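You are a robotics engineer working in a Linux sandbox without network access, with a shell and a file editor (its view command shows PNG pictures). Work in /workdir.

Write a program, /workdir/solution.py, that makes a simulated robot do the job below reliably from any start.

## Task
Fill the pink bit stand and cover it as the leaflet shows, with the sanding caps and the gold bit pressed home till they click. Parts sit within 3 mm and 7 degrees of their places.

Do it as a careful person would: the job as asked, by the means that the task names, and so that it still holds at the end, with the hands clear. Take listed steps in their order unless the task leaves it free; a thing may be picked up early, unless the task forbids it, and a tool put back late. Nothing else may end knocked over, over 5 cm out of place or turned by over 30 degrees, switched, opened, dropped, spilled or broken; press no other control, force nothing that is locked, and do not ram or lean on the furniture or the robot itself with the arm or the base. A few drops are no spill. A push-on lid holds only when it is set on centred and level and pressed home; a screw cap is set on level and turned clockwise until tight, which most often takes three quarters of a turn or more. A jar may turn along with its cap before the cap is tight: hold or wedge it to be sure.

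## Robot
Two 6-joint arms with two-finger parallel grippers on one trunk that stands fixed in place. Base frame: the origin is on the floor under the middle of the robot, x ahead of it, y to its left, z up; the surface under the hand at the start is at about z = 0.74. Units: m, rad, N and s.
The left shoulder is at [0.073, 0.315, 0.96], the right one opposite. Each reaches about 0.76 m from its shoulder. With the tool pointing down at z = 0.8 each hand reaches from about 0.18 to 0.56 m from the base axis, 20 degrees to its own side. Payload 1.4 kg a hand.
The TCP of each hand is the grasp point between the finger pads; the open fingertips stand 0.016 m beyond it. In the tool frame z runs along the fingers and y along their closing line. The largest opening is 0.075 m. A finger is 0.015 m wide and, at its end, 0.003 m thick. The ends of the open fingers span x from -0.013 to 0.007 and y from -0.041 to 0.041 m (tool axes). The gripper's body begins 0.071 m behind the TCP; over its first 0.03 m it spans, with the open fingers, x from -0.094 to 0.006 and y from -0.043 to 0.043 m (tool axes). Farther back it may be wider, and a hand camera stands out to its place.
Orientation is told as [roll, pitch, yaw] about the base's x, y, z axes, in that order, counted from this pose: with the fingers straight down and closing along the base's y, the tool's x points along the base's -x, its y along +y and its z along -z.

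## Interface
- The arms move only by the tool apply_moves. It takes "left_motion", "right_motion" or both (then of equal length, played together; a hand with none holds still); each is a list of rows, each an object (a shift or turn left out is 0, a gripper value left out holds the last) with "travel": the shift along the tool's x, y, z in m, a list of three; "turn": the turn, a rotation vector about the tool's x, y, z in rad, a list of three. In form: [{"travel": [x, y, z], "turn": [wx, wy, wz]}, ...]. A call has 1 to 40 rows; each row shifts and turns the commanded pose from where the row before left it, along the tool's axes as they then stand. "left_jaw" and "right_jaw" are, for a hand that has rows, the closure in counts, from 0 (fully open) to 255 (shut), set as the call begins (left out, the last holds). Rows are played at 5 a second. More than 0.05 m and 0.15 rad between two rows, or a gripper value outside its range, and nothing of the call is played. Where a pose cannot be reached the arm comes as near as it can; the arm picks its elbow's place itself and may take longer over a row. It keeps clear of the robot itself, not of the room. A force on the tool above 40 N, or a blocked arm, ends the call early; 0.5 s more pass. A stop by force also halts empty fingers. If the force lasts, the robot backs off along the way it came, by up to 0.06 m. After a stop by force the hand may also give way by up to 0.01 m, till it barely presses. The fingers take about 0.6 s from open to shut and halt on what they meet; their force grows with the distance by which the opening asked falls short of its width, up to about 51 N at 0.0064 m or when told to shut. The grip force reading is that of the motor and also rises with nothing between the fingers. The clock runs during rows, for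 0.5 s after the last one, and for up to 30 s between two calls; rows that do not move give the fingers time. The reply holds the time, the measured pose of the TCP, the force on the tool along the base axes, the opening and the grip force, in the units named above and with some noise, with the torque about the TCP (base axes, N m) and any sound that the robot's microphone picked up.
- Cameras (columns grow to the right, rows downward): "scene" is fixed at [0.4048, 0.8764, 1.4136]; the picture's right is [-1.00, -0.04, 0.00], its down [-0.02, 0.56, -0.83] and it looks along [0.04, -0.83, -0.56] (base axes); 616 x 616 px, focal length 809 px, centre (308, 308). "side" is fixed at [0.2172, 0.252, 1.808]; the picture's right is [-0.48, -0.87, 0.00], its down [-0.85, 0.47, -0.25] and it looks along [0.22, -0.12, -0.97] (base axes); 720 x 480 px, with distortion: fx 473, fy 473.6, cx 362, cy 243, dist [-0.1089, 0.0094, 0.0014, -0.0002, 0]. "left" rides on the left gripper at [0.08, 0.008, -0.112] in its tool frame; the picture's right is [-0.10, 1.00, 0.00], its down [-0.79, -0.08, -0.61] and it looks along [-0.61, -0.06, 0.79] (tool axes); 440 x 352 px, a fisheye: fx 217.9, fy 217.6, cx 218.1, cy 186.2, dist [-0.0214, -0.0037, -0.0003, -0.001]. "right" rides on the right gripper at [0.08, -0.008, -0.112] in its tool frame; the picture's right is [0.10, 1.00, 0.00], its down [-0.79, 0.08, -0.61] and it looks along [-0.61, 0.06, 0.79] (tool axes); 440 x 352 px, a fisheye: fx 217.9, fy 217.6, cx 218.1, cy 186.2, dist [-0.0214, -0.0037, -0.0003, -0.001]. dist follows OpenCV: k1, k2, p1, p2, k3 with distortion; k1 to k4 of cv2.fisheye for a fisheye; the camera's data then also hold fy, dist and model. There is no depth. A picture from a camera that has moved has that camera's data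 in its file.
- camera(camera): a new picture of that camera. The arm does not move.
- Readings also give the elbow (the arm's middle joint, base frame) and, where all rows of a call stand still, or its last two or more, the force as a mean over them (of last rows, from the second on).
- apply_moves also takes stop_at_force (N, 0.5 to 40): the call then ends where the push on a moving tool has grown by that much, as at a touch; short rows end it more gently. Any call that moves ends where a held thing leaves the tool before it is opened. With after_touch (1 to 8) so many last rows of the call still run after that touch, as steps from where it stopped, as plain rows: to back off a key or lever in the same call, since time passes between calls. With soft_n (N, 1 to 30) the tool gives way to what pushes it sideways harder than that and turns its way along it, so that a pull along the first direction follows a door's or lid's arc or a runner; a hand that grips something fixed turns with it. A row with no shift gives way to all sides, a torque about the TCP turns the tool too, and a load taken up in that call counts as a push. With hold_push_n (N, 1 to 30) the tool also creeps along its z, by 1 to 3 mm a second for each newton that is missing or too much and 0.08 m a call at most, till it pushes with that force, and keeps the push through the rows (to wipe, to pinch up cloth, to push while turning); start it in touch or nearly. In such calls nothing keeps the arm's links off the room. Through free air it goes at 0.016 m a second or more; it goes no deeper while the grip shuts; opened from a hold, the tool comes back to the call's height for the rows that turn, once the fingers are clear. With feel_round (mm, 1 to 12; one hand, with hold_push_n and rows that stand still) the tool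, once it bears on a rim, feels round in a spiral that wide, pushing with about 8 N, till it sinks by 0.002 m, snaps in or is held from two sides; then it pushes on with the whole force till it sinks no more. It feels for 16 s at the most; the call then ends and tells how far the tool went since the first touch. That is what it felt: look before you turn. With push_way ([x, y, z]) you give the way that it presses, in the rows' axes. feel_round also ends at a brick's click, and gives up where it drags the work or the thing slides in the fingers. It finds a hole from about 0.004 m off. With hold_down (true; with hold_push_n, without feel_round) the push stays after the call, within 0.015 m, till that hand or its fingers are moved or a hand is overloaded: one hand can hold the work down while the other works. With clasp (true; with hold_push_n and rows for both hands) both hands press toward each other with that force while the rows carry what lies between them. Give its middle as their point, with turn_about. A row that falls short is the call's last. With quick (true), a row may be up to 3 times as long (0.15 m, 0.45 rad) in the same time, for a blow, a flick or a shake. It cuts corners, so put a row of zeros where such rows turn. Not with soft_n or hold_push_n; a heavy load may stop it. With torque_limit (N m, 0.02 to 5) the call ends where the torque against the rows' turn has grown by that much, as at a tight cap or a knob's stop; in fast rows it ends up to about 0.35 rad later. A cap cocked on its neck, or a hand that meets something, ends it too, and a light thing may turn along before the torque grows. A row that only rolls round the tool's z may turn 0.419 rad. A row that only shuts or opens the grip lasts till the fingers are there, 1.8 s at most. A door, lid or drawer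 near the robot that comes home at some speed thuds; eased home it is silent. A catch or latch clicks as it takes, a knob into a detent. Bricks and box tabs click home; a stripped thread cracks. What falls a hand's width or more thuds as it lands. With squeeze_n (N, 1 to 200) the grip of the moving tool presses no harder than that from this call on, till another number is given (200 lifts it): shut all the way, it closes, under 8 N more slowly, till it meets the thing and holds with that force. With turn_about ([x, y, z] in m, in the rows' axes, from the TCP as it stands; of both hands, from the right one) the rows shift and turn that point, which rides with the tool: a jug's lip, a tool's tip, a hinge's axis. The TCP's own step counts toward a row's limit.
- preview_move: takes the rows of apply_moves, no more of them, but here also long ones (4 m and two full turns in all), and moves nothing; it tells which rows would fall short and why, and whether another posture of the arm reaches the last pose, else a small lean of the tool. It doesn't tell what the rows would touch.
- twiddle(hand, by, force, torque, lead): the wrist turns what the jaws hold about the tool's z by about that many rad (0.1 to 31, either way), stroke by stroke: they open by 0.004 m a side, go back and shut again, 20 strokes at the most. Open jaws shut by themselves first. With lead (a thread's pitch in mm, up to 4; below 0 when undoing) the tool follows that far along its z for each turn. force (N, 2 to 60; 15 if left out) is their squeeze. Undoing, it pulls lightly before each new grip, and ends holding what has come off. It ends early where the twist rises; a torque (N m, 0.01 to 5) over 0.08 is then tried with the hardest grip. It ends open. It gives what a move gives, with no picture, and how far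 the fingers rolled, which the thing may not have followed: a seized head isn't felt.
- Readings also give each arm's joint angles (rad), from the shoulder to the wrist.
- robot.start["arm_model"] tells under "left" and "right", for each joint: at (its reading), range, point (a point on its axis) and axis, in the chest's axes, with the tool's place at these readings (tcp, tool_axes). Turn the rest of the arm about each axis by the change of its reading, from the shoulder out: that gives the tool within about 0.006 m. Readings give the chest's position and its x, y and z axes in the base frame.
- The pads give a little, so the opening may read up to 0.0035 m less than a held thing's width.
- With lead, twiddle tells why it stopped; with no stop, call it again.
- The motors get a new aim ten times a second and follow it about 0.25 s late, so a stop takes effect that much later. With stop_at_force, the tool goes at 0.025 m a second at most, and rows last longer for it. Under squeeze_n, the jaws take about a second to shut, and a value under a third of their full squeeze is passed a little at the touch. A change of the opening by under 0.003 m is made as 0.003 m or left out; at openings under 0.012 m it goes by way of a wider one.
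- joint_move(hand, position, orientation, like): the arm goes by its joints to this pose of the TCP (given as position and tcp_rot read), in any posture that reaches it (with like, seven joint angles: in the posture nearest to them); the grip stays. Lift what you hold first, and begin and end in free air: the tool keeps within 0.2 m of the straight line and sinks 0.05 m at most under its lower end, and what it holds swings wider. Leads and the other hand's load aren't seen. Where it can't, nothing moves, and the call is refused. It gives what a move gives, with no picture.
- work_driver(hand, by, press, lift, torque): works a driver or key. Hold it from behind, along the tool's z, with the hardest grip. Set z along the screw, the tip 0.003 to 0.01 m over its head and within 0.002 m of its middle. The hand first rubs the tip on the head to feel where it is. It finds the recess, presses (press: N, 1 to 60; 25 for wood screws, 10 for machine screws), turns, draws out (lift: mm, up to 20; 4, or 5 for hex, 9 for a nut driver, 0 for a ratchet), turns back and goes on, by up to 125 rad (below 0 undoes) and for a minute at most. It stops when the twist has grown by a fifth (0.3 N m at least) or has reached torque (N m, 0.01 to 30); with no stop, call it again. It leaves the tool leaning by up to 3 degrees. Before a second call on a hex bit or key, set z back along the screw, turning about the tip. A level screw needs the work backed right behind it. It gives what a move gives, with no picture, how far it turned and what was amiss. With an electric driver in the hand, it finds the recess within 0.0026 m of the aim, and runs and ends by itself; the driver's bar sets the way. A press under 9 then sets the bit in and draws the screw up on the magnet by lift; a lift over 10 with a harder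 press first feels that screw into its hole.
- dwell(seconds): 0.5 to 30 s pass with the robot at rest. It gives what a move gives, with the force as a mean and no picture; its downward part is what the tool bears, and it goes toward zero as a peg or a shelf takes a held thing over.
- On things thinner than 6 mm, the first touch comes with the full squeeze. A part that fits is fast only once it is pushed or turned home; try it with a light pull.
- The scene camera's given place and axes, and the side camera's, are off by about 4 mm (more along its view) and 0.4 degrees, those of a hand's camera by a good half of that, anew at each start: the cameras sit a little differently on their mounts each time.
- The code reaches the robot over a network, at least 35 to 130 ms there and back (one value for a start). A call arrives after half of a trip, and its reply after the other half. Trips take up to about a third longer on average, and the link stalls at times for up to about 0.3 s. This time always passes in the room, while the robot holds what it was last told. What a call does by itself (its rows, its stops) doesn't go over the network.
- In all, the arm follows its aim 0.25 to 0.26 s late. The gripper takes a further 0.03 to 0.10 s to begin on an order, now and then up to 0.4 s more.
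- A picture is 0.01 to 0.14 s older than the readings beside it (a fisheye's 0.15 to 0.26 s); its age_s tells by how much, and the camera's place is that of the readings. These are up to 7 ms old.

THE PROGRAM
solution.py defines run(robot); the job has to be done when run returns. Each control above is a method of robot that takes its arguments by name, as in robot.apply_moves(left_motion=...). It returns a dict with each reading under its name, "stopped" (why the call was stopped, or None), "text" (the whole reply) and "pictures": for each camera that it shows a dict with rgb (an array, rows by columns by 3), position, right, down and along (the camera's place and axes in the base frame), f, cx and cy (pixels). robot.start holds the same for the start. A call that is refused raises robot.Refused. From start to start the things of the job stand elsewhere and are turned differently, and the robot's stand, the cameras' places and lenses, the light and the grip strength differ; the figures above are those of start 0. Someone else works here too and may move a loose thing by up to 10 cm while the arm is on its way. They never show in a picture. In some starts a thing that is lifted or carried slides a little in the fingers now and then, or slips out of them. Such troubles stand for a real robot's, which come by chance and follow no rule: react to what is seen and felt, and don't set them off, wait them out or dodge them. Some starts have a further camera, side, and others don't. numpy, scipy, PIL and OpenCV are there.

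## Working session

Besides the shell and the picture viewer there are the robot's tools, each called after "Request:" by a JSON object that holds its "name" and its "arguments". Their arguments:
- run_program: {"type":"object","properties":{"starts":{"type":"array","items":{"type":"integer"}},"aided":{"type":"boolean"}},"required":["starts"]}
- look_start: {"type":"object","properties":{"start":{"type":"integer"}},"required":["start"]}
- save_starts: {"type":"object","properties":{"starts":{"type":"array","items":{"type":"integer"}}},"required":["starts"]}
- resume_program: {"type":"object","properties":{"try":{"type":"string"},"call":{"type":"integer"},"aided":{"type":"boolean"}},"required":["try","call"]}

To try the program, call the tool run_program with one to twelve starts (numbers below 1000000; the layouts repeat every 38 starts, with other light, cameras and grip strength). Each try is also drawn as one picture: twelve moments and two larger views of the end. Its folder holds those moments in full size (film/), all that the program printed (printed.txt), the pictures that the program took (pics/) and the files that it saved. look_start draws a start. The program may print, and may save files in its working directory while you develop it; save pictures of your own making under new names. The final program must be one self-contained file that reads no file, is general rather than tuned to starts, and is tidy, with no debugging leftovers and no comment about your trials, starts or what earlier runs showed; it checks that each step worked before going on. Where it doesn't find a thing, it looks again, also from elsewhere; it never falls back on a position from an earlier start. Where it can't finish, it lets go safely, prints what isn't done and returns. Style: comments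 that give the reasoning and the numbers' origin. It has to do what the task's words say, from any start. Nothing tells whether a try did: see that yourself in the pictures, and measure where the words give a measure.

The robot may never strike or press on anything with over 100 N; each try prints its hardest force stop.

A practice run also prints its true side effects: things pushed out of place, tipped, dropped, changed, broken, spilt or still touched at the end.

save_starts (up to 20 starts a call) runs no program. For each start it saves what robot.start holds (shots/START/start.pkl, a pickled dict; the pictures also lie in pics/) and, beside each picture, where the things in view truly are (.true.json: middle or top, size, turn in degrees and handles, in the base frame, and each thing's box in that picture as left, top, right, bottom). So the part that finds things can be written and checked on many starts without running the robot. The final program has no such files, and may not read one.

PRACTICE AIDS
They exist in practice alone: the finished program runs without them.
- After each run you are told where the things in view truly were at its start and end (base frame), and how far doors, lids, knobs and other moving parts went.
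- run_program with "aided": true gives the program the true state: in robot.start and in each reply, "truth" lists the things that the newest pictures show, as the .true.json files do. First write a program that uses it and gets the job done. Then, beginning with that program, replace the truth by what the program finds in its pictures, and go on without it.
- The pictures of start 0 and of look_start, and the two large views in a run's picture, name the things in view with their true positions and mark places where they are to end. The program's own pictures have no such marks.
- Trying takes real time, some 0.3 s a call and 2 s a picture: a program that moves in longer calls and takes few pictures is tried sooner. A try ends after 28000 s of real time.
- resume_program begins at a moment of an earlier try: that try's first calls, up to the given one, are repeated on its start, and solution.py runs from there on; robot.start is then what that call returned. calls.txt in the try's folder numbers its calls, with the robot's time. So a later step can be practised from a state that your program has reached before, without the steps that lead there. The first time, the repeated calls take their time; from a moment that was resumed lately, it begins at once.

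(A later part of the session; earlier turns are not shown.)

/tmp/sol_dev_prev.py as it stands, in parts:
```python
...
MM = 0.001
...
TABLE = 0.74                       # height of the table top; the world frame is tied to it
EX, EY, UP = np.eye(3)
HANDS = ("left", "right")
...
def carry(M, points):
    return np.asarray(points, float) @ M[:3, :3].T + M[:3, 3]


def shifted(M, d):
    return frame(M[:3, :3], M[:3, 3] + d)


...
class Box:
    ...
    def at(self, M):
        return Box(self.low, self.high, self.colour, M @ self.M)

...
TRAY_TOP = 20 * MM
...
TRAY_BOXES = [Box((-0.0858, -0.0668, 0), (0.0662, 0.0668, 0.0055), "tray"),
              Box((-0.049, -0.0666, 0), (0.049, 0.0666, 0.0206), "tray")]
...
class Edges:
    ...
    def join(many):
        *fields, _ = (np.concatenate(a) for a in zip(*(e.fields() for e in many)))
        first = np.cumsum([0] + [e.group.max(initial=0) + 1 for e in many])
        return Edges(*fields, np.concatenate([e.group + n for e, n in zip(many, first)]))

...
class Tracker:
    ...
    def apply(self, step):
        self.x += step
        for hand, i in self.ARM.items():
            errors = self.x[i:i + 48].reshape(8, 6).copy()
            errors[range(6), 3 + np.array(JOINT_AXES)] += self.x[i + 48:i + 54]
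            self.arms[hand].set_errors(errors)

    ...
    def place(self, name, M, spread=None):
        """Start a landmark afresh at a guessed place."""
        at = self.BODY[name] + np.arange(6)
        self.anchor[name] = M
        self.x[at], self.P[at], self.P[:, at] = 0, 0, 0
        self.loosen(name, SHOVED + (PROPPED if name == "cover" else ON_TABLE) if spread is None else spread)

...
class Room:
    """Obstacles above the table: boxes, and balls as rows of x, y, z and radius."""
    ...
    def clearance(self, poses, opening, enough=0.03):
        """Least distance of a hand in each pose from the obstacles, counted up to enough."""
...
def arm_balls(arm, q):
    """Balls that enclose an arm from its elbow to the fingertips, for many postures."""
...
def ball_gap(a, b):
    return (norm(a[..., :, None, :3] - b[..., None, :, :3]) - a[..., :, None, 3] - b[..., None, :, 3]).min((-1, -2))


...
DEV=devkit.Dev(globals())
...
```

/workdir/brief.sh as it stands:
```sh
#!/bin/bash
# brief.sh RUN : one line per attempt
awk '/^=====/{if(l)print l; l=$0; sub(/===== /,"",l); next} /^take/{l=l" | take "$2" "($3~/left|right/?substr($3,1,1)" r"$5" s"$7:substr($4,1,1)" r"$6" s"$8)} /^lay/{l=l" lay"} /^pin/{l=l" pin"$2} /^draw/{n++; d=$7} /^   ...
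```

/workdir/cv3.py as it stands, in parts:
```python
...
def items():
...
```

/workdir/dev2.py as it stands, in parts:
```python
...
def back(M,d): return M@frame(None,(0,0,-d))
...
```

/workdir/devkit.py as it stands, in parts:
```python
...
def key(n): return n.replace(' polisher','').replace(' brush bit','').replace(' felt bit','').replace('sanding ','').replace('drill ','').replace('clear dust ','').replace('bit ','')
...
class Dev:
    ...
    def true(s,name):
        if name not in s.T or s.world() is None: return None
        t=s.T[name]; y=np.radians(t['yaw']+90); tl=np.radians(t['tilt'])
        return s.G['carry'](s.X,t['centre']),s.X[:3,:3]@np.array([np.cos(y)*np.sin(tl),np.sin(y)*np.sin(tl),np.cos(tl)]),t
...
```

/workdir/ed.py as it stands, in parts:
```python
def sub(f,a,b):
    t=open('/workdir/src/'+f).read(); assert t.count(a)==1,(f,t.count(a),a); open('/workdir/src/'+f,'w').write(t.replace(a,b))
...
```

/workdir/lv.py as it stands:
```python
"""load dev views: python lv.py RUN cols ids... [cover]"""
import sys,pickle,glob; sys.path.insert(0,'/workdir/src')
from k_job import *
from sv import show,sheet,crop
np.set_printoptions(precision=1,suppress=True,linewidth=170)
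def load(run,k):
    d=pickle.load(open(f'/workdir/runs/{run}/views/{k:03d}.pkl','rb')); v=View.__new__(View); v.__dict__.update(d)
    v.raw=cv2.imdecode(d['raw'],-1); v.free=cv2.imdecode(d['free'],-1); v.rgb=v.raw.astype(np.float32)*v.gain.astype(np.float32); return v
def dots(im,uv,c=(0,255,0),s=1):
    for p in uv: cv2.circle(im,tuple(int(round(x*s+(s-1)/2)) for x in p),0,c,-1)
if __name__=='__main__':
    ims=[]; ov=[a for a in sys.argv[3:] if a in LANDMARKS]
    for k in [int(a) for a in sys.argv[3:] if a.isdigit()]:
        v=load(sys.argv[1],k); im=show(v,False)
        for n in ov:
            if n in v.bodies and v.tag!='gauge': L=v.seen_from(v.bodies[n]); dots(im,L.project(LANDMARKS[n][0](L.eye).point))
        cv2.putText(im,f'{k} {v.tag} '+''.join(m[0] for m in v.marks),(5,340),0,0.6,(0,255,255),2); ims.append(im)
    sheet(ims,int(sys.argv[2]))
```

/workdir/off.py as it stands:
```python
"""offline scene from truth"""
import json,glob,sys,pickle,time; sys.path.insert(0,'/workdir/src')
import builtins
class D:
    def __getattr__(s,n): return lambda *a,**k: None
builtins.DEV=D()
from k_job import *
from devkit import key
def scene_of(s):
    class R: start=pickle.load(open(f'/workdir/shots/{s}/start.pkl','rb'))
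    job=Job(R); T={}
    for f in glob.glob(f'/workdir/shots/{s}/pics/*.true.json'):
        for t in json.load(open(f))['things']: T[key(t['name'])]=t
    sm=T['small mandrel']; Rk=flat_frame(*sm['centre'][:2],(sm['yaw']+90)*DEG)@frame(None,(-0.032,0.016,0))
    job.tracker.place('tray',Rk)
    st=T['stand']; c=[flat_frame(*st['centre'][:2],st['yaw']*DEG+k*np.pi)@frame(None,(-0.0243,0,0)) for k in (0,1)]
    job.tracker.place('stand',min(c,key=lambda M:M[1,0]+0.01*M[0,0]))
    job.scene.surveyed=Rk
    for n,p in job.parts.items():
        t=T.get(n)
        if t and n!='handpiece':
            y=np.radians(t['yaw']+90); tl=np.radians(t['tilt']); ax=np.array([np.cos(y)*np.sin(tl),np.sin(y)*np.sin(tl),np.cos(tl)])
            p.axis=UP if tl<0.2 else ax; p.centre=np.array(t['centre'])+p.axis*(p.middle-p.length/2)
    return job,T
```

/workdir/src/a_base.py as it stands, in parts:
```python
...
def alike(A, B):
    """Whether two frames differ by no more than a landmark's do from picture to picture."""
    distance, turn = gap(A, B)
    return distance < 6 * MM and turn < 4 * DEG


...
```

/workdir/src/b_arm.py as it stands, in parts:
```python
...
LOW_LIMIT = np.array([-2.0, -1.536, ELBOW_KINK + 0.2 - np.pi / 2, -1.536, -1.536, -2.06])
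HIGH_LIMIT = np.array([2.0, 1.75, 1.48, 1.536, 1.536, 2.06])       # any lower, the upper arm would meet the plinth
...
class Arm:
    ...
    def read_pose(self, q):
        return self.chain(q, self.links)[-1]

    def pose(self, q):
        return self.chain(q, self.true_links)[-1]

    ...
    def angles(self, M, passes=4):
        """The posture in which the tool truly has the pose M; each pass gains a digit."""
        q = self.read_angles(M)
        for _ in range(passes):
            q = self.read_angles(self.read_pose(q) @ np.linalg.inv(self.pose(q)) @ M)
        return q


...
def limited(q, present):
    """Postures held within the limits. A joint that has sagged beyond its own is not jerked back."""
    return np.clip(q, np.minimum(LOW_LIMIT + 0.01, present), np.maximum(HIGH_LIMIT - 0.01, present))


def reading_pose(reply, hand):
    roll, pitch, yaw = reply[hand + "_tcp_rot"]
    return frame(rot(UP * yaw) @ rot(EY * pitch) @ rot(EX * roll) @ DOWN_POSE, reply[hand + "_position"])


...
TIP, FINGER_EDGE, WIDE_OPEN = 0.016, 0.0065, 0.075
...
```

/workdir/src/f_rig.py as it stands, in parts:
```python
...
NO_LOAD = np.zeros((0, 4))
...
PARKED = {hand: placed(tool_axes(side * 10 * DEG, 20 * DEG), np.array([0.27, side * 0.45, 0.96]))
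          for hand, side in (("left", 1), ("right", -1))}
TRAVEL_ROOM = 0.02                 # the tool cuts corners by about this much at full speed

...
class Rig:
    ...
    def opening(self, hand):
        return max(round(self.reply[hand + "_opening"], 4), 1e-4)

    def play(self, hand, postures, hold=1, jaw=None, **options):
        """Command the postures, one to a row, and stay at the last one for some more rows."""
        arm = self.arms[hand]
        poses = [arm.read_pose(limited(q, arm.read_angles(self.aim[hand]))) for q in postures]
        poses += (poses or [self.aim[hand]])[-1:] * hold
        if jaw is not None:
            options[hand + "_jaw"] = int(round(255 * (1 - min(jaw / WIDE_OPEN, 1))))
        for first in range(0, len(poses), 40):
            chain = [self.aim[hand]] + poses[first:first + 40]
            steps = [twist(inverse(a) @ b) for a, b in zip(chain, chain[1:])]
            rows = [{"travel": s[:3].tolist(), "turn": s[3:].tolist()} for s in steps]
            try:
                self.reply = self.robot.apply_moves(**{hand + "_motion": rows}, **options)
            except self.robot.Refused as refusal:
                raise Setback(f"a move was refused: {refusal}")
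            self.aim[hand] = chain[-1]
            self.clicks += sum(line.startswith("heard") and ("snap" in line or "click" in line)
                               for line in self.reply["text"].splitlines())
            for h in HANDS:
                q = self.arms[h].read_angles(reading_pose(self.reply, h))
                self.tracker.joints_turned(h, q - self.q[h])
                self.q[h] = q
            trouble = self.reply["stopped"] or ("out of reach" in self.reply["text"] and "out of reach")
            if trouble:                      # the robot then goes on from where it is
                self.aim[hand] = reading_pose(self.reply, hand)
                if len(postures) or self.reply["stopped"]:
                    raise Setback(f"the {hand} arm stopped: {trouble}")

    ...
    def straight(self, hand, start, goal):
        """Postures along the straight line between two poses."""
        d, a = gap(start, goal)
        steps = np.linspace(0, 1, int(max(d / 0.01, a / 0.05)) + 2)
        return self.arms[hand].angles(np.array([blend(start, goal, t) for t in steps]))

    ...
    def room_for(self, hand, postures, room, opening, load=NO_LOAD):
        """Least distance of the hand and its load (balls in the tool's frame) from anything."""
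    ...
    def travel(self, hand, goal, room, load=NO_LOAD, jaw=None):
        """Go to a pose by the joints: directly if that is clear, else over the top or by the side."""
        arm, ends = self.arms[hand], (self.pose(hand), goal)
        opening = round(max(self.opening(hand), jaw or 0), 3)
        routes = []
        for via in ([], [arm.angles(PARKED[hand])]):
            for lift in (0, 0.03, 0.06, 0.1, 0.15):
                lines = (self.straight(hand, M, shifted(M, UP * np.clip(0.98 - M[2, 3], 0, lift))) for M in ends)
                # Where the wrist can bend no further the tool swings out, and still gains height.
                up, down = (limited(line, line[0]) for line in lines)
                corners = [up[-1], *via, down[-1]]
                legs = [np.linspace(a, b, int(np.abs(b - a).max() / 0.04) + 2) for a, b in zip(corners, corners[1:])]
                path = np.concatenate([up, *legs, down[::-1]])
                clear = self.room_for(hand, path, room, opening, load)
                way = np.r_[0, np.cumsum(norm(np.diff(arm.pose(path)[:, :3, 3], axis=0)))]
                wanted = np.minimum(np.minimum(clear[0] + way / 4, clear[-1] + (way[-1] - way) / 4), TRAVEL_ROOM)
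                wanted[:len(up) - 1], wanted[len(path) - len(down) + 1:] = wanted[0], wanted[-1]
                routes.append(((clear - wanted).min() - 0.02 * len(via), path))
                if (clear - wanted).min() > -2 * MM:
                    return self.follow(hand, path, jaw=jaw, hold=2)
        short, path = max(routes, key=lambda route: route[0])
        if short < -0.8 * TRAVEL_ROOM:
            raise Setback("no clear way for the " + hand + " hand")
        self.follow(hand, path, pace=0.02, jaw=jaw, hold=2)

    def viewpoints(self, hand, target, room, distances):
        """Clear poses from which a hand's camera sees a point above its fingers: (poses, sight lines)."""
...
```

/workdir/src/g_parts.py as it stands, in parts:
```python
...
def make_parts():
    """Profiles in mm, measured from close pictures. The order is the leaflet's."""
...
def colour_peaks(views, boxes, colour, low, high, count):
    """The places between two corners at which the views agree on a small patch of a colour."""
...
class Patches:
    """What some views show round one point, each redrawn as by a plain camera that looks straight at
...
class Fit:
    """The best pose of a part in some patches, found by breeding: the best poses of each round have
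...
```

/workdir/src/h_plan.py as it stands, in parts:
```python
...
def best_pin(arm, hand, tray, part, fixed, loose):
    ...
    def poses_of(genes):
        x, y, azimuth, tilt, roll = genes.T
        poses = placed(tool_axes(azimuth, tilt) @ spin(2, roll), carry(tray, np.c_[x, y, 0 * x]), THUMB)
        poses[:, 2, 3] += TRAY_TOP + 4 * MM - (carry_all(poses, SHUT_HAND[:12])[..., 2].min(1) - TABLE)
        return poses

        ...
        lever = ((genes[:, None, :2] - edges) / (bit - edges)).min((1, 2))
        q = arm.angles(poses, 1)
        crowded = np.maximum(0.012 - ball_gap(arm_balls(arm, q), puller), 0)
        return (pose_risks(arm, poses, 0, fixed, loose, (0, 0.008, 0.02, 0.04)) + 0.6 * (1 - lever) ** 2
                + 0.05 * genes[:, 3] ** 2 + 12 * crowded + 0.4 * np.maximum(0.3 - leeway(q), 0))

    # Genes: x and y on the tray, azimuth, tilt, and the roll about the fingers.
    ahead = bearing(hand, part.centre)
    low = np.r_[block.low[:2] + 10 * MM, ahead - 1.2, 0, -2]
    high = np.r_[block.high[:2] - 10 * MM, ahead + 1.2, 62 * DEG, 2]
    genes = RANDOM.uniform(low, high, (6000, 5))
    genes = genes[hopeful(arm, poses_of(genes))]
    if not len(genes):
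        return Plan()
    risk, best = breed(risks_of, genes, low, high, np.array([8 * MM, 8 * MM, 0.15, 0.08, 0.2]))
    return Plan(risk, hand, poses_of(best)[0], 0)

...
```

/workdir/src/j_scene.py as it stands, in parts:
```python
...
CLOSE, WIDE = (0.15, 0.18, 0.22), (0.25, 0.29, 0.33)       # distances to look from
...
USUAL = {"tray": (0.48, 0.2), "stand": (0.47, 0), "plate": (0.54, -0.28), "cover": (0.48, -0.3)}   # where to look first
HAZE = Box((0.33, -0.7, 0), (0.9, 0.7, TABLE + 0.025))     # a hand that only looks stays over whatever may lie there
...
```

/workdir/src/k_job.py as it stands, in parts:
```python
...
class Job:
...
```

View /workdir/view/a.png

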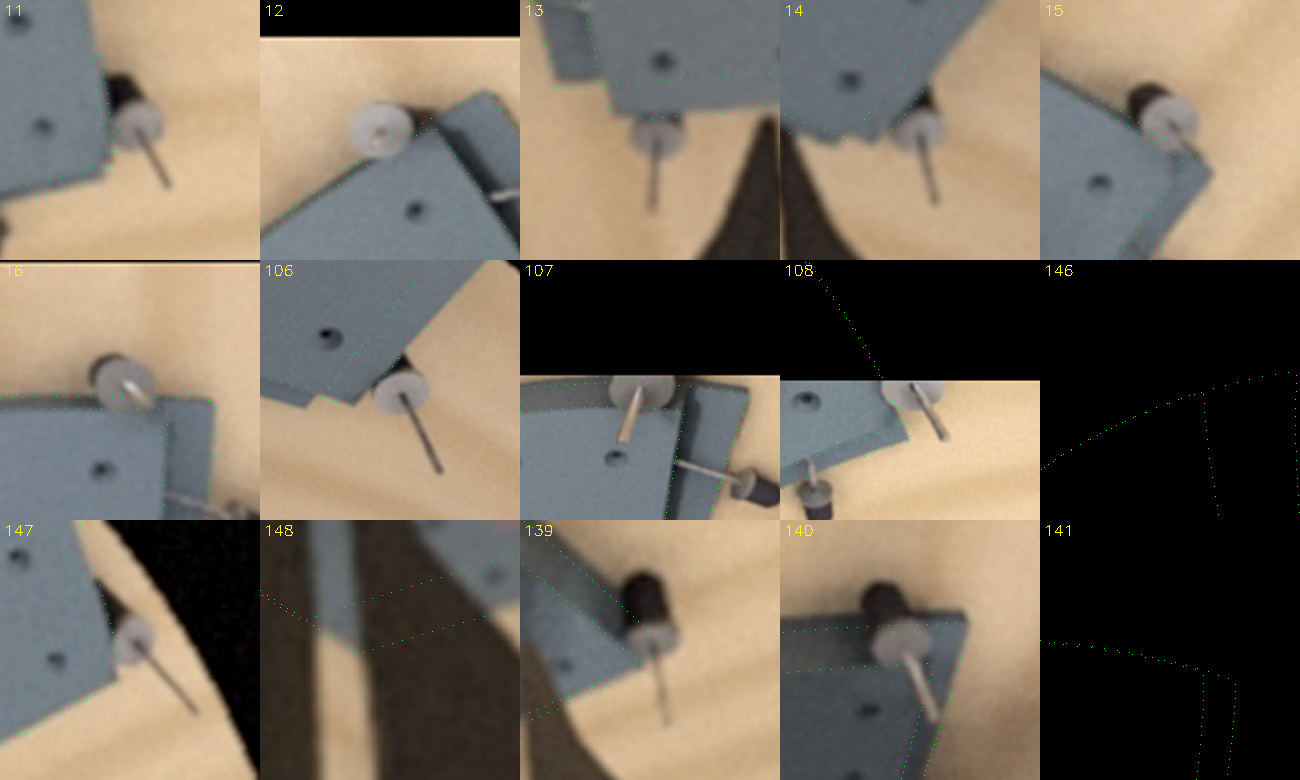

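```bash
cd /workdir && python - <<'E'
import json,glob
from devkit import key
for s in range(38):
    T={}
    for f in glob.glob(f'/workdir/shots/{s}/pics/*.true.json'):
        for t in json.load(open(f))['things']: T[key(t['name'])]=t
    odd=[(n,t['tilt'],t['centre'][2]) for n,t in T.items() if n not in('cover',) and (8<t['tilt']<80 or t['tilt']>101 or (t['tilt']>80 and t['centre'][2]>0.7495))]
    miss=[n for n in ('orange','blue','green','yellow','pink','white','small mandrel','medium mandrel','large mandrel','small cap','medium cap','large cap','purple','red','gold') if n not in T]
    print(s,odd,'?',[m for m in miss if m not in('large cap','gold')])
E
cat > t_ud.py <<'E'
from lv import *
np.set_printoptions(precision=2,suppress=True,linewidth=170)
P=make_parts(); part=P['large mandrel']
for ids in ([11,12,13,14,15,16],[106,107,108],[138,139,140],[122,123,124],[125,126,127,128]):
    V=[load('044_start23',k) for k in ids]; v=V[-1]
    boxes=[b.at(v.bodies['tray']) for b in TRAY_BOXES]
    c=carry(v.X,(0.527,0.263,0.766)); c[2]=TABLE+part.length-part.middle
    pt=Patches(V,c,'mandrel',boxes,NO_LOAD); f=Fit(part,pt,c,-UP,1.5*MM,0.05)
    print(ids,len(pt.views),'merit',round(f.merit,2),'q',round(f.quality,2),'line',round(f.line,2),'vis',round(f.visible,2),(f.centre-c)/MM,f.axis)
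    pk=colour_peaks(V,boxes,'mandrel',c-(0.06,0.06,0.007),c+(0.06,0.06,0.05),5); print([(round(a,2),((b-c)/MM).round()) for a,b in pk])
E
python t_ud.py
```

```text
0 [('large mandrel', 100, 0.75), ('small cap', 90, 0.751)] ? []
1 [('medium mandrel', 94, 0.752), ('large mandrel', 93, 0.754)] ? []
2 [('medium mandrel', 119, 0.754)] ? []
3 [('white', 90, 0.752), ('small cap', 90, 0.751)] ? []
4 [('purple', 90, 0.752)] ? []
5 [('green', 90, 0.752)] ? []
6 [('orange', 90, 0.752), ('pink', 90, 0.752)] ? []
7 [] ? []
8 [('yellow', 90, 0.752), ('purple', 90, 0.768)] ? []
9 [('large mandrel', 93, 0.754)] ? []
10 [('orange', 90, 0.756), ('pink', 90, 0.768), ('large mandrel', 93, 0.754), ('small cap', 90, 0.751)] ? []
11 [] ? []
12 [] ? []
13 [('green', 90, 0.752), ('large mandrel', 90, 0.753), ('red', 90, 0.752)] ? []
14 [('orange', 78, 0.745), ('small cap', 90, 0.751)] ? []
15 [('orange', 90, 0.752), ('yellow', 90, 0.752)] ? []
16 [('green', 90, 0.752), ('medium mandrel', 94, 0.752)] ? []
17 [('yellow', 90, 0.752), ('white', 90, 0.752), ('large mandrel', 90, 0.753), ('medium cap', 90, 0.752)] ? []
18 [('green', 90, 0.752), ('pink', 90, 0.752), ('white', 90, 0.752)] ? []
19 [('yellow', 90, 0.752), ('white', 90, 0.752), ('small cap', 90, 0.751)] ? []
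20 [('orange', 90, 0.752), ('large mandrel', 93, 0.754), ('red', 90, 0.752), ('small cap', 90, 0.751)] ? []
21 [('orange', 90, 0.752), ('medium mandrel', 94, 0.752)] ? []
22 [('orange', 90, 0.752), ('large mandrel', 93, 0.754)] ? []
23 [('large mandrel', 179, 0.766)] ? []
24 [('yellow', 90, 0.752)] ? []
25 [('green', 23, 0.76), ('pink', 90, 0.752), ('medium cap', 90, 0.752)] ? []
26 [('medium mandrel', 94, 0.752), ('medium cap', 90, 0.752)] ? []
27 [('pink', 90, 0.752), ('medium mandrel', 94, 0.752)] ? []
28 [('purple', 90, 0.752), ('red', 90, 0.752)] ? []
29 [('blue', 90, 0.768), ('yellow', 90, 0.752), ('medium mandrel', 94, 0.752), ('purple', 90, 0.752), ('medium cap', 90, 0.752)] ? []
30 [('green', 90, 0.752), ('medium mandrel', 94, 0.752), ('medium cap', 90, 0.752)] ? []
31 [('pink', 90, 0.752), ('medium mandrel', 94, 0.752), ('red', 90, 0.752)] ? []
32 [('small cap', 90, 0.751), ('medium cap', 90, 0.752)] ? []
33 [('yellow', 90, 0.752)] ? []
34 [('orange', 90, 0.752), ('purple', 90, 0.752), ('red', 90, 0.752)] ? []
35 [('medium cap', 90, 0.752)] ? []
36 [('blue', 90, 0.752), ('yellow', 90, 0.752), ('purple', 90, 0.752)] ? []
37 [('orange', 90, 0.752), ('blue', 90, 0.752), ('green', 90, 0.752), ('yellow', 90, 0.752), ('large mandrel', 93, 0.754), ('small cap', 90, 0.751), ('medium cap', 115, 0.748)] ? []
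[11, 12, 13, 14, 15, 16] 6 merit 0.17 q 0.23 line 0.1 vis 2.01 [-0.62  0.26 -0.09] [ 0.02 -0.06 -1.  ]
[(np.float32(0.62), array([ 40., -47.,  -7.])), (np.float32(0.21), array([-3.,  3., -7.])), (np.float32(0.17), array([ 35., -30.,  48.])), (np.float32(0.13), array([ 22., -25.,  48.])), (np.float32(0.12), array([ 17., -60.,  23.]))]
[106, 107, 108] 3 merit 0.2 q 0.13 line 0.18 vis 1.44 [-1.59  0.89  0.68] [ 0.01 -0.02 -1.  ]
[(np.float32(0.62), array([ 42., -47.,  -7.])), (np.float32(0.22), array([-60., -45.,  43.])), (np.float32(0.2), array([ 12., -60.,  28.])), (np.float32(0.2), array([-55., -15.,  48.])), (np.float32(0.19), array([ 35., -27.,  18.]))]
[138, 139, 140] 3 merit 0.35 q 0.28 line 0.27 vis 1.23 [-2.9   1.25 -0.61] [-0.01 -0.06 -1.  ]
[(np.float32(0.41), array([-5.,  3., -7.])), (np.float32(0.2), array([-18.,  35.,  28.])), (np.float32(0.13), array([-40.,  20.,  25.])), (np.float32(0.13), array([-60.,  30.,  43.])), (np.float32(0.13), array([-25.,  13.,  13.]))]
[122, 123, 124] 3 merit 0.29 q 0.28 line 0.18 vis 3.11 [-2.96  1.55 -0.78] [ 0.02 -0.03 -1.  ]
[(np.float32(0.57), array([-3.,  3., -7.])), (np.float32(0.2), array([-5., 20., 13.])), (np.float32(0.19), array([-35.,  18.,  20.])), (np.float32(0.16), array([-60., -60.,  35.])), (np.float32(0.16), array([-48.,  23.,  30.]))]
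[125, 126, 127, 128] 4 merit 0.37 q 0.29 line 0.27 vis 1.93 [-2.22  1.17 -0.64] [-0.02 -0.04 -1.  ]
[(np.float32(0.56), array([-3.,  3., -7.])), (np.float32(0.17), array([-38.,   8.,  13.])), (np.float32(0.15), array([-18.,  25.,  25.])), (np.float32(0.14), array([-13.,  18.,  15.])), (np.float32(0.13), array([-60.,  10.,  25.]))]
```

```bash
cd /workdir && head -60 runs/044_start12/log.txt | cut -c1-60 | uniq -c | head -20; head -40 runs/044_start35/log.txt | cut -c1-60 | uniq -c | head; cat t_way.py; cat t_pin.py; ./brief.sh 044_start35 | cut -c1-400;  ./brief.sh 044_start14 | cut -c1-300
```

```text
      1   [v1 look l t call 4]
      1   [v2 look l t call 6]
      1   [v3 look l s call 8]
      1   [v4 look l st call 10]
      1   [v5 look r st call 13]
      1   [v6 look r st call 15]
     36 !!!!! SETBACK no clear way for the right hand
      1   [v7 look r sp call 17]
      1   [v8 look r spt call 19]
      1   [v9 look r c call 21]
      1   [v10 look r cs call 23]
      1   [v11 look l ts call 26]
      1   [v12 look l t call 28]
      1   [v13 look l ts call 30]
      1   [v14 look l ts call 32]
      1   [v15 look l t call 34]
      1   [v16 look l t call 36]
      1   fit orange m0.60 [584, 213, 746] [-0.96, -0.28, -0.0] err 
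      1   fit blue m0.49 [634, 273, 746] [0.37, 0.93, -0.06] err [-1
      1   fit green m0.80 [503, 236, 779] [0.0, 0.0, 1.0] err [-2.6 
      1   [v1 look l t call 4]
      1   [v2 look l t call 6]
      1   [v3 look l s call 8]
      1   [v4 look l st call 10]
      1   [v5 look r st call 13]
      1   [v6 look r st call 15]
     18 !!!!! SETBACK no clear way for the right hand
      1   [v7 look r stp call 17]
      1   [v8 look r pst call 19]
      1   [v9 look r stc call 21]
from off import *
for run,s,v in (('039_start12',12,6),('039_start0',0,6)):
    d=pickle.load(open(f'runs/{run}/views/{v:03d}.pkl','rb'))
    class R: start=pickle.load(open(f'/workdir/shots/{s}/start.pkl','rb'))
    job=Job(R); rig,sc=job.rig,job.scene
    for n,M in d['bodies'].items(): job.tracker.place(n,M)
    for h in HANDS: rig.q[h]=rig.arms[h].angles(d['poses'][h])
    print(run,rig.q['right'].round(2).tolist(),rig.pose('right')[:3,3].round(3).tolist(),rig.pose('right')[:3,2].round(2).tolist(),rig.pose('left')[:3,3].round(3).tolist())
    room=sc.room(); room.boxes.append(HAZE)
    arm=rig.arms['right']
    def parts(path):
        P=arm.pose(path); other=arm_balls(rig.arms['left'],rig.q['left'])
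        return [round(Room([b]).clearance(P,0.075,0.1).min()/MM) for b in room.boxes],round(ball_gap(arm_balls(arm,path),other).min()/MM)
    print('start',parts(rig.q['right'][None]))
    poses,sight=rig.viewpoints('right',np.r_[USUAL['plate'],TABLE],room,WIDE)
    for M in poses[::40]:
        q=arm.angles(M); print(q.round(1).tolist(),parts(np.linspace(rig.q['right'],q,40)))
    print('park',parts(np.linspace(rig.q['right'],arm.angles(PARKED['right']),40)),len(room.boxes))
    start=rig.pose('right'); hand='right'
    for lift in (0,0.03,0.06,0.1,0.15):
        up=within_reach(rig.straight(hand,start,shifted(start,UP*lift))); print(lift,len(up),up[-1].round(2).tolist(),rig.room_for(hand,up,room,0.075).round(3).tolist())
from off import *
for s in (0,2,3,4,5,6,10,12,13,14,20,21,26,28,31,33,34,35):
    job,T=scene_of(s); sc,rig=job.scene,job.rig; tray=job.tracker.body('tray')
    for p in job.parts.values():
        if p.centre is None or not job.wedged(p): continue
        t=time.time()
        pin=best_pin(rig.arms['right'],'right',tray,p,sc.fixed(),sc.loose())
        loc=carry(inverse(tray),carry(pin.pose,THUMB))[:2]; bit=carry(inverse(tray),p.centre)[:2]
        e=np.array([TRAY_BOXES[0].low[:2],TRAY_BOXES[0].high[:2]]); lever=((loc-e)/(bit-e)).min()
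        arm=rig.arms['right']; balls=arm_balls(arm,arm.angles(pin.pose))
        res=[]
        for m in (0.004,):
            lo=Room([],[sc.balls(),balls+(0,0,0,m)])
            g=best_grasp(rig.arms['left'],'left',p,0.04*SLANTS**2,sc.fixed(),lo,[],True)
            la=rig.arms['left']
            res.append(f"grasp {g.risk:.2f} slant {slant_of(g.held)/DEG:.0f} gap {ball_gap(arm_balls(la,la.angles(g.pose)),balls)/MM:.0f}")
        print(s,tray[:2,3].round(2).tolist(),p.name,(bit/MM).round(),arm.angles(pin.pose)[:3].round(2).tolist(),'pin',round(pin.risk,2),(loc/MM).round(),f"lever {lever:.2f} leeway {leeway(arm.angles(pin.pose)):.2f}",pin.pose[:3,2].round(1),'|',' | '.join(res),round(time.time()-t,1))
 !no clear way for the right hand !no clear way for the right hand !no clear way for the right hand !no clear way for the right hand !no clear way for the right hand !no clear way for the right hand !no clear way for the right hand !no clear way for the right hand !no clear way for the right hand !no clear way for the right hand !no clear way for the right hand !no clear way for the right hand !no
blue 1 t 81.2 | take blue l r0.01 s0 pin0.26 SLIP draw2:1.0 !left arm stopped: stopped in row 9 (left han !blue has to be taken anew
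orange 1 t 174.4 | take orange l r0.27 s28 lay
blue 2 t 280.7 | take blue l r0.01 s1 pin0.27 !a move was refused: row 1 steps farther than
orange 2 t 317.1 | take orange l r0.06 s51 p seat
green 1 t 410.0 | take green l r0.20 s-95 lay
green 2 t 514.3 | take green l r0.06 s50 p seat
blue 3 t 600.7 | take blue l r0.02 s8 pin0.3 !blue is no longer where it was !right arm stopped: stopped in row 4 (right h
blue 4 t 650.5 | take blue l r0.02 s-0 pin0.26 SLIP draw13:23.3 !left arm stopped: stopped in row 7 (left han !blue has to be taken anew
blue 5 t 876.7 | take blue l r0.04 s15 pin0.35 draw11:20.4 p seat
pink 1 t 1164.9 | take pink l r0.01 s15 SLIP !left arm stopped: stopped in row 12 (left ha
white 1 t 1240.2 | take white l r0.01 s15 p seat
yellow 1 t 1318.6 | take yellow l r0.18 s-132 lay
yellow 2 t 1361.4 | take yellow l r0.04 s43 p seat
pink 2 t 1445.4 | take pink r r0.03 s-115 lay !right arm stopped: stopped in row 1 (right h lay
pink 3 t 1522.3 | take pink r r0.07 s53 !right arm stopped: stopped in row 20 (right  !right arm stopped: stopped in row 4 (right h
pink 4 t 1541.9 | take pink r r0.14 s60 p p p p seat
small mandrel 1 t 1634.2 | take small l r0.02 s15 p seat
medium mandrel 1 t 1696.5 | take medium l r0.01 s7 p seat
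large mandrel 1 t 1758.3 | take large l r0.04 s-94 lay
large mandrel 2 t 1799.9 | take large l r0.06 s53 p seat
small cap 1 t 1869.3 | take small l r0.04 s-90 lay
small cap 2 t 1916.1 | take small l r0.12 s53 p seat CLICK seat
medium cap 1 t 2003.9 | take medium l r0.09 s52 p seat CLICK seat
large cap 1 t 2091.6 | take large l r0.05 s53 !large cap cannot be put in as it is held lay
large cap 2 t 2147.8 | take large l r0.05 s54 SLIP !left arm stopped: stopped in row 21 (left ha
large cap 3 t 2183.7 | take large l r0.01 s-0 p seat CLICK seat
red 1 t 2289.7 | take red l r0.01 s1 p seat
purple 1 t 2358.6 | take purple l r0.03 s91 lay
purple 2 t 2396.1 | take purple l r0.06 s55 p seat
cover 1 t 2464.8 !cover does not sit
cover 2 t 2542.5
handpiece 1 t 2630.0 | take handpiece r r0.01 s27 p
gold 1 t 2696.8 | take gold l r0.01 s25 p CLICK seat
orange 1 t 85.8 | take orange l r0.40 s-106 !fingers did not close on the orange
orange 2 t 123.5 | take orange l r0.25 s146 !left arm stopped: stopped in row 1 (left han !fingers did not close on the orange
blue 1 t 181.5 | take blue l r0.12 s-71 lay
blue 2 t 228.3 | take blue l r0.07 s54 p p seat
green 1 t 301.0 | take green l r0.30 s141 !green is no longer where it was
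green 2 t 323.9 | take green l r0.32 s135 lay
orange 3 t 364.9 | take orange l r0.10 s83 lay
orange 4 t 409.2 | take orange l r0.06 s54 p seat
green 3 t 483.1 | take green l r0.06 s51 p seat
white 1 t 550.1 | take white l r0.04 s-18 pin0.14 draw27:35.1 p seat
yellow 1 t 896.9 | take yellow l r0.04 s89 lay
yellow 2 t 993.3 | take yellow l r0.06 s56 p p seat
pink 1 t 1068.2 | take pink l r0.08 s-98 lay
pink 2 t 1114.7 | take pink l r0.06 s48 p seat
small mandrel 1 t 1184.8 | take small l r0.02 s15 p seat
medium mandrel 1 t 1250.0 | take medium l r0.01 s10 p seat
large mandrel 1 t 1313.7 | take large l r0.05 s-96 lay
large mandrel 2 t 1356.9 | take large l r0.06 s55 p seat
medium cap 1 t 1434.4 | take medium l r0.02 s-0 p p p p p p p p p p p p AGAIN p seat CLICK seat
small cap 1 t 1660.4 | take small r r0.16 s169 lay
small cap 2 t 1716.9 | take small r r0.03 s-10 !fingers did not close on the small cap
large cap 1 t 1745.5 | take large l r0.06 s53 p seat CLICK seat
small cap 3 t 1839.4 | take small r r0.06 s53 !small cap is no longer where it was
small cap 4 t 1882.7 | take small r r0.02 s-0 !fingers did not close on the small cap
small cap 5 t 1911.5 | take small r r0.02 s2 !fingers did not close on the small cap
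small cap 6 t 1965.3 | take small r r0.04 s-6 !fingers did not close on the small cap
small cap 7 t 1996.7 | take small r r0.03 s10 p p p p p p p p p p p p AGAIN p p p p p p p p p p p p AGAIN !small cap did not go in lay
small cap 8 t 2324.2 | take small r r0.02 s-2 p seat seat CLICK seat
purple 1 t 2443.8 | take purple l r0.03 s-90 lay
purple 2 t 2526.4 | take purple l r0.06 s52 p p seat
red 1 t 2602.8 | take red l r0.03 s-90 lay
red 2 t 2646.8 | take red l r0.08 s54 p seat
cover 1 t 2713.2
handpiece 1 t 2836.1 | take handpiece r r0.02 s40 p
gold 1 t 2901.0 | take gold l r0.03 s45 !how the gold is held is not to be seen lay
gold 2 t 2987.7 | take gold l r0.10 s54 p p seat CLICK seat
```

```bash
cd /workdir && cat > t_way.py <<'E'
from off import *
np.set_printoptions(precision=2,suppress=True,linewidth=170)
for run,s,v in (('044_start12',12,6),('044_start35',35,6)):
    d=pickle.load(open(f'runs/{run}/views/{v:03d}.pkl','rb'))
    class R: start=pickle.load(open(f'/workdir/shots/{s}/start.pkl','rb'))
    job=Job(R); rig,sc=job.rig,job.scene
    for n,M in d['bodies'].items(): job.tracker.place(n,M)
    for h in HANDS: rig.q[h]=rig.arms[h].angles(d['poses'][h])
    print(run,rig.q['right'].round(2).tolist(),rig.pose('right')[:3,3].round(3).tolist(),rig.pose('right')[:3,2].round(2).tolist(),rig.pose('left')[:3,3].round(3).tolist())
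    room=sc.room(); room.boxes.append(HAZE)
    arm=rig.arms['right']
    def parts(path):
        P=arm.pose(path); other=arm_balls(rig.arms['left'],rig.q['left'])
        return [round(Room([b]).clearance(P,0.075,0.1).min()/MM) for b in room.boxes],round(ball_gap(arm_balls(arm,path),other).min()/MM)
    print('start',parts(rig.q['right'][None]))
    poses,sight=rig.viewpoints('right',np.r_[USUAL['plate'],TABLE],room,WIDE)
    for M in poses[::60]:
        q=arm.angles(M); print(q.round(1).tolist(),parts(np.linspace(rig.q['right'],q,40)))
    print('park',parts(np.linspace(rig.q['right'],arm.angles(PARKED['right']),40)),len(room.boxes))
    start=rig.pose('right'); hand='right'
    for lift in (0,0.03,0.06,0.1,0.15):
        line=rig.straight(hand,start,shifted(start,UP*np.clip(0.98-start[2,3],0,lift))); up=limited(line,line[0]); print(lift,len(up),up[-1].round(2).tolist(),rig.room_for(hand,up,room,0.075).round(3).tolist(), parts(np.linspace(up[-1],arm.angles(PARKED['right']),40)))
E
python t_way.py
```

```text
044_start12 [0.65, 0.99, -0.73, 0.94, 0.23, -0.54] [0.486, 0.041, 0.862] [0.14, 0.4, -0.91] [0.27, 0.45, 0.959]
start ([100, 100, 97, 85, 80, 25, 32, 62, 100, 100, 100, 80], 313)
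[-0.3, 0.6, -0.2, 1.1, 0.4, 1.7] ([100, 100, 97, 85, 80, 25, -31, -3, 100, 100, 100, 80], 313)
park ([100, 100, 97, 85, 80, 25, -6, 19, 93, 29, 100, 80], 313) 12
0 2 [0.65, 0.99, -0.73, 0.94, 0.23, -0.54] [0.025, 0.025] ([100, 100, 97, 85, 80, 25, -6, 19, 93, 29, 100, 80], 313)
0.03 5 [0.65, 1.0, -0.87, 1.07, 0.23, -0.54] [0.025, 0.03, 0.03, 0.03, 0.03] ([100, 100, 100, 100, 100, 55, 16, 46, 93, 29, 100, 100], 307)
0.06 8 [0.65, 1.07, -1.12, 1.25, 0.23, -0.54] [0.025, 0.03, 0.03, 0.03, 0.03, 0.03, 0.03, 0.03] ([100, 100, 100, 100, 100, 84, 44, 73, 93, 29, 100, 100], 303)
0.1 11 [0.65, 1.1, -1.12, 1.43, 0.23, -0.54] [0.025, 0.03, 0.03, 0.03, 0.03, 0.03, 0.03, 0.03, 0.03, 0.03, 0.03] ([100, 100, 100, 100, 100, 59, 16, 44, 93, 29, 100, 100], 313)
0.15 13 [0.65, 1.07, -1.12, 1.46, 0.23, -0.54] [0.025, 0.03, 0.03, 0.03, 0.03, 0.03, 0.03, 0.03, 0.03, 0.03, 0.03, 0.03, 0.03] ([100, 100, 100, 100, 100, 73, 27, 55, 93, 29, 100, 100], 313)
044_start35 [0.64, 0.95, -0.71, 0.97, 0.33, -0.83] [0.481, 0.045, 0.877] [0.07, 0.46, -0.89] [0.271, 0.449, 0.96]
start ([100, 100, 100, 99, 100, 38, 41, 71, 100, 100, 100, 93], 306)
[-0.3, 0.6, -0.2, 1.1, 0.4, 1.7] ([100, 100, 100, 99, 77, 38, -20, 9, 100, 100, 100, 93], 306)
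park ([100, 100, 100, 99, 89, 38, 8, 37, 93, 29, 100, 93], 306) 12
0 2 [0.64, 0.95, -0.71, 0.97, 0.33, -0.83] [0.03, 0.03] ([100, 100, 100, 99, 89, 38, 8, 37, 93, 29, 100, 93], 306)
0.03 5 [0.64, 0.96, -0.86, 1.11, 0.33, -0.83] [0.03, 0.03, 0.03, 0.03, 0.03] ([100, 100, 100, 100, 100, 68, 35, 63, 93, 29, 100, 100], 301)
0.06 8 [0.64, 1.04, -1.12, 1.3, 0.33, -0.83] [0.03, 0.03, 0.03, 0.03, 0.03, 0.03, 0.03, 0.03] ([100, 100, 100, 100, 100, 96, 60, 89, 93, 29, 100, 100], 299)
0.1 11 [0.64, 1.07, -1.12, 1.47, 0.33, -0.83] [0.03, 0.03, 0.03, 0.03, 0.03, 0.03, 0.03, 0.03, 0.03, 0.03, 0.03] ([100, 100, 100, 100, 100, 73, 32, 60, 93, 29, 100, 100], 308)
0.15 12 [0.64, 1.07, -1.12, 1.48, 0.33, -0.83] [0.03, 0.03, 0.03, 0.03, 0.03, 0.03, 0.03, 0.03, 0.03, 0.03, 0.03, 0.03] ([100, 100, 100, 100, 100, 75, 34, 62, 93, 29, 100, 100], 308)
```

```bash
cd /workdir && cat >> t_way.py <<'E'
    print(len(poses),'viewpoints')
    rig.follow=lambda *a,**k: print('  ok',k.get('pace'))
    for M in poses[::6]:
        try: rig.travel('right',M,room,NO_LOAD,WIDE_OPEN)
        except Setback as e: print('  fail',M[:3,3],M[:3,2],arm.angles(M))
E
python t_way.py | grep -A12 viewpoints
```

```text
24 viewpoints
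  ok None
  ok None
  ok None
  ok None
044_start35 [0.64, 0.95, -0.71, 0.97, 0.33, -0.83] [0.481, 0.045, 0.877] [0.07, 0.46, -0.89] [0.271, 0.449, 0.96]
start ([100, 100, 100, 99, 100, 38, 41, 71, 100, 100, 100, 93], 306)
[-0.3, 0.6, -0.2, 1.1, 0.4, 1.7] ([100, 100, 100, 99, 77, 38, -20, 9, 100, 100, 100, 93], 306)
park ([100, 100, 100, 99, 89, 38, 8, 37, 93, 29, 100, 93], 306) 12
0 2 [0.64, 0.95, -0.71, 0.97, 0.33, -0.83] [0.03, 0.03] ([100, 100, 100, 99, 89, 38, 8, 37, 93, 29, 100, 93], 306)
0.03 5 [0.64, 0.96, -0.86, 1.11, 0.33, -0.83] [0.03, 0.03, 0.03, 0.03, 0.03] ([100, 100, 100, 100, 100, 68, 35, 63, 93, 29, 100, 100], 301)
0.06 8 [0.64, 1.04, -1.12, 1.3, 0.33, -0.83] [0.03, 0.03, 0.03, 0.03, 0.03, 0.03, 0.03, 0.03] ([100, 100, 100, 100, 100, 96, 60, 89, 93, 29, 100, 100], 299)
0.1 11 [0.64, 1.07, -1.12, 1.47, 0.33, -0.83] [0.03, 0.03, 0.03, 0.03, 0.03, 0.03, 0.03, 0.03, 0.03, 0.03, 0.03] ([100, 100, 100, 100, 100, 73, 32, 60, 93, 29, 100, 100], 308)
--
25 viewpoints
  ok None
  ok None
  ok None
  ok None
  ok None
```

```bash
cd /workdir && cat > t_way.py <<'E'
from off import *
np.set_printoptions(precision=2,suppress=True,linewidth=170)
rs=np.random.default_rng(1)
for run,s,v in (('044_start12',12,6),('044_start35',35,6)):
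  for trial in range(8):
    d=pickle.load(open(f'runs/{run}/views/{v:03d}.pkl','rb'))
    class R: start=pickle.load(open(f'/workdir/shots/{s}/start.pkl','rb'))
    job=Job(R); rig,sc=job.rig,job.scene
    x=np.zeros(len(job.tracker.x)); x[54:102]=0.6*job.tracker.build*rs.normal(size=48); job.tracker.apply(x)
    for n,M in d['bodies'].items(): job.tracker.place(n,M)
    for h in HANDS: rig.q[h]=rig.arms[h].angles(d['poses'][h])
    room=sc.room(); room.boxes.append(HAZE)
    arm=rig.arms['right']
    poses,sight=rig.viewpoints('right',np.r_[USUAL['plate'],TABLE],room,WIDE)
    res=[]
    rig.follow=lambda *a,**k: res.append('.' if k.get('pace') is None else 's')
    for M in poses[::4]:
        try: rig.travel('right',M,room,NO_LOAD,WIDE_OPEN)
        except Setback as e: res.append('F')
    print(run,rig.q['right'],len(poses),''.join(res))
    if 'F' in res:
        start=rig.pose('right'); hand='right'
        for lift in (0.03,0.06,0.1,0.15):
            line=rig.straight(hand,start,shifted(start,UP*np.clip(0.98-start[2,3],0,lift))); up=limited(line,line[0]); print(lift,len(up),up[-1].round(2).tolist(),arm.pose(up[-1])[:3,3],rig.room_for(hand,np.linspace(up[-1],arm.angles(PARKED['right']),40),room,0.075).min().round(3))
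E
python t_way.py
```

```text
044_start12 [ 0.63  0.94 -0.65  0.85  0.21 -0.59] 28 .......
044_start12 [ 0.65  0.95 -0.61  0.85  0.3  -0.57] 29 ........
044_start12 [ 0.63  1.07 -0.89  1.07  0.23 -0.53] 21 Fsssss
0.03 5 [0.63, 1.14, -1.12, 1.26, 0.23, -0.52] [0.48 0.04 0.88] 0.01
0.06 8 [0.63, 1.18, -1.12, 1.4, 0.23, -0.52] [0.45 0.02 0.86] -0.012
0.1 11 [0.63, 1.11, -1.12, 1.47, 0.24, -0.52] [0.44 0.01 0.89] 0.01
0.15 13 [0.63, 1.08, -1.12, 1.5, 0.24, -0.52] [0.44 0.   0.91] 0.019
044_start12 [ 0.67  1.06 -0.85  0.92  0.24 -0.49] 28 .......
044_start12 [ 0.72  1.1  -0.89  1.03  0.18 -0.47] 25 .......
044_start12 [ 0.67  1.02 -0.8   1.02  0.27 -0.63] 21 ......
044_start12 [ 0.61  1.1  -1.05  1.14  0.21 -0.54] 21 FFFFFF
0.03 5 [0.61, 1.18, -1.12, 1.33, 0.21, -0.53] [0.45 0.02 0.83] -0.03
0.06 7 [0.61, 1.12, -1.12, 1.38, 0.21, -0.53] [0.45 0.01 0.86] -0.016
0.1 11 [0.61, 1.06, -1.12, 1.45, 0.21, -0.53] [0.44 0.01 0.89] 0.007
0.15 13 [0.61, 1.03, -1.12, 1.48, 0.21, -0.53] [0.43 0.   0.91] 0.016
044_start12 [ 0.6   0.89 -0.64  0.89  0.23 -0.58] 22 ......
044_start35 [ 0.67  1.08 -0.93  1.1   0.33 -0.84] 22 ssssss
044_start35 [ 0.63  0.78 -0.55  0.91  0.31 -0.82] 28 .......
044_start35 [ 0.64  0.93 -0.63  0.95  0.32 -0.84] 30 ........
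044_start35 [ 0.64  1.21 -1.33  1.33  0.29 -0.85] 19 .....
044_start35 [ 0.68  1.29 -1.33  1.26  0.28 -0.84] 21 ......
044_start35 [ 0.64  0.97 -0.84  1.11  0.33 -0.84] 20 .....
044_start35 [ 0.62  1.22 -1.12  1.14  0.38 -0.82] 24 FFFFFF
0.03 5 [0.62, 1.27, -1.12, 1.3, 0.38, -0.82] [0.45 0.02 0.85] -0.016
0.06 8 [0.62, 1.22, -1.12, 1.36, 0.38, -0.82] [0.44 0.01 0.88] -0.0
0.1 11 [0.62, 1.15, -1.12, 1.42, 0.38, -0.82] [0.43 0.01 0.91] 0.024
0.15 12 [0.62, 1.14, -1.12, 1.43, 0.38, -0.82] [0.43 0.01 0.91] 0.026
044_start35 [ 0.68  0.79 -0.5   0.93  0.34 -0.85] 25 .......
```

```bash
cd /workdir && cat ed.py && python - <<'E'
from ed import *
sub('b_arm.py','''    """Postures held within the limits. A joint that has sagged beyond its own is not jerked back."""
    return np.clip(q, np.minimum(LOW_LIMIT + 0.01, present), np.maximum(HIGH_LIMIT - 0.01, present))
''','''    """Postures held within the limits. A joint that has sagged beyond its own is not jerked back. What
    the elbow cannot stretch is shared by its neighbours, so that the hand falls short and does not dip."""
    low, high = np.minimum(LOW_LIMIT + 0.01, present), np.maximum(HIGH_LIMIT - 0.01, present)
    return np.clip(q + np.maximum(low[2] - q[..., 2:3], 0) * (0, -0.5, 1, -0.5, 0, 0), low, high)
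''')
sub('f_rig.py','''            if trouble:                      # the robot then goes on from where it is
                self.aim[hand] = reading_pose(self.reply, hand)
''','''            if trouble:                      # the robot then goes on from where it is; a stop holds both arms
                for h in HANDS if self.reply["stopped"] else [hand]:
                    self.aim[h] = reading_pose(self.reply, h)
''')
sub('f_rig.py','''        opening = round(max(self.opening(hand), jaw or 0), 3)
        routes = []
''','''        opening = round(max(self.opening(hand), jaw or 0), 3)
        DEV.aim(self, hand)  #DEV
        if not alike(self.aim[hand], arm.read_pose(self.q[hand]), SAG):      # the record of the command is amiss
            self.aim[hand] = arm.read_pose(self.q[hand])
        routes = []
''')
sub('f_rig.py','''TRAVEL_ROOM = 0.02 ''','''SAG = 0.035                        # in free air a hand is never this far from its command
TRAVEL_ROOM = 0.02 ''')
sub('h_plan.py','''        poses[:, 2, 3] += TRAY_TOP + 4 * MM - (carry_all''','''        floor = np.where(x > block.low[0] + 10 * MM, TRAY_TOP, base.high[2])          # the block or the ledge
        poses[:, 2, 3] += floor + 4 * MM - (carry_all''')
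sub('h_plan.py','''    low = np.r_[block.low[:2] + 10 * MM,''','''    low = np.r_[base.low[:2] + 10 * MM,''')
E
grep -n "def alike" -A6 src/a_base.py; grep -n "alike(" src/*.py
```

```text
def sub(f,a,b):
    t=open('/workdir/src/'+f).read(); assert t.count(a)==1,(f,t.count(a),a); open('/workdir/src/'+f,'w').write(t.replace(a,b))
def between(f,a,b,new):
    t=open('/workdir/src/'+f).read(); i=t.index(a); j=t.index(b,i) if b else len(t); open('/workdir/src/'+f,'w').write(t[:i]+new+t[j:])
107:def alike(A, B):
108-    """Whether two frames differ by no more than a landmark's do from picture to picture."""
109-    distance, turn = gap(A, B)
110-    return distance < 6 * MM and turn < 4 * DEG
111-
112-
113-def circle(n):
src/a_base.py:107:def alike(A, B):
src/f_rig.py:179:        if not alike(self.aim[hand], arm.read_pose(self.q[hand]), SAG):      # the record of the command is amiss
src/j_scene.py:272:            if not alike(self.surveyed, self.tracker.body("tray")):        # and so has what was in it
src/k_job.py:143:        if not alike(tray, self.tracker.body("tray")):
src/k_job.py:379:            if alike(stand, self.stand()):
```

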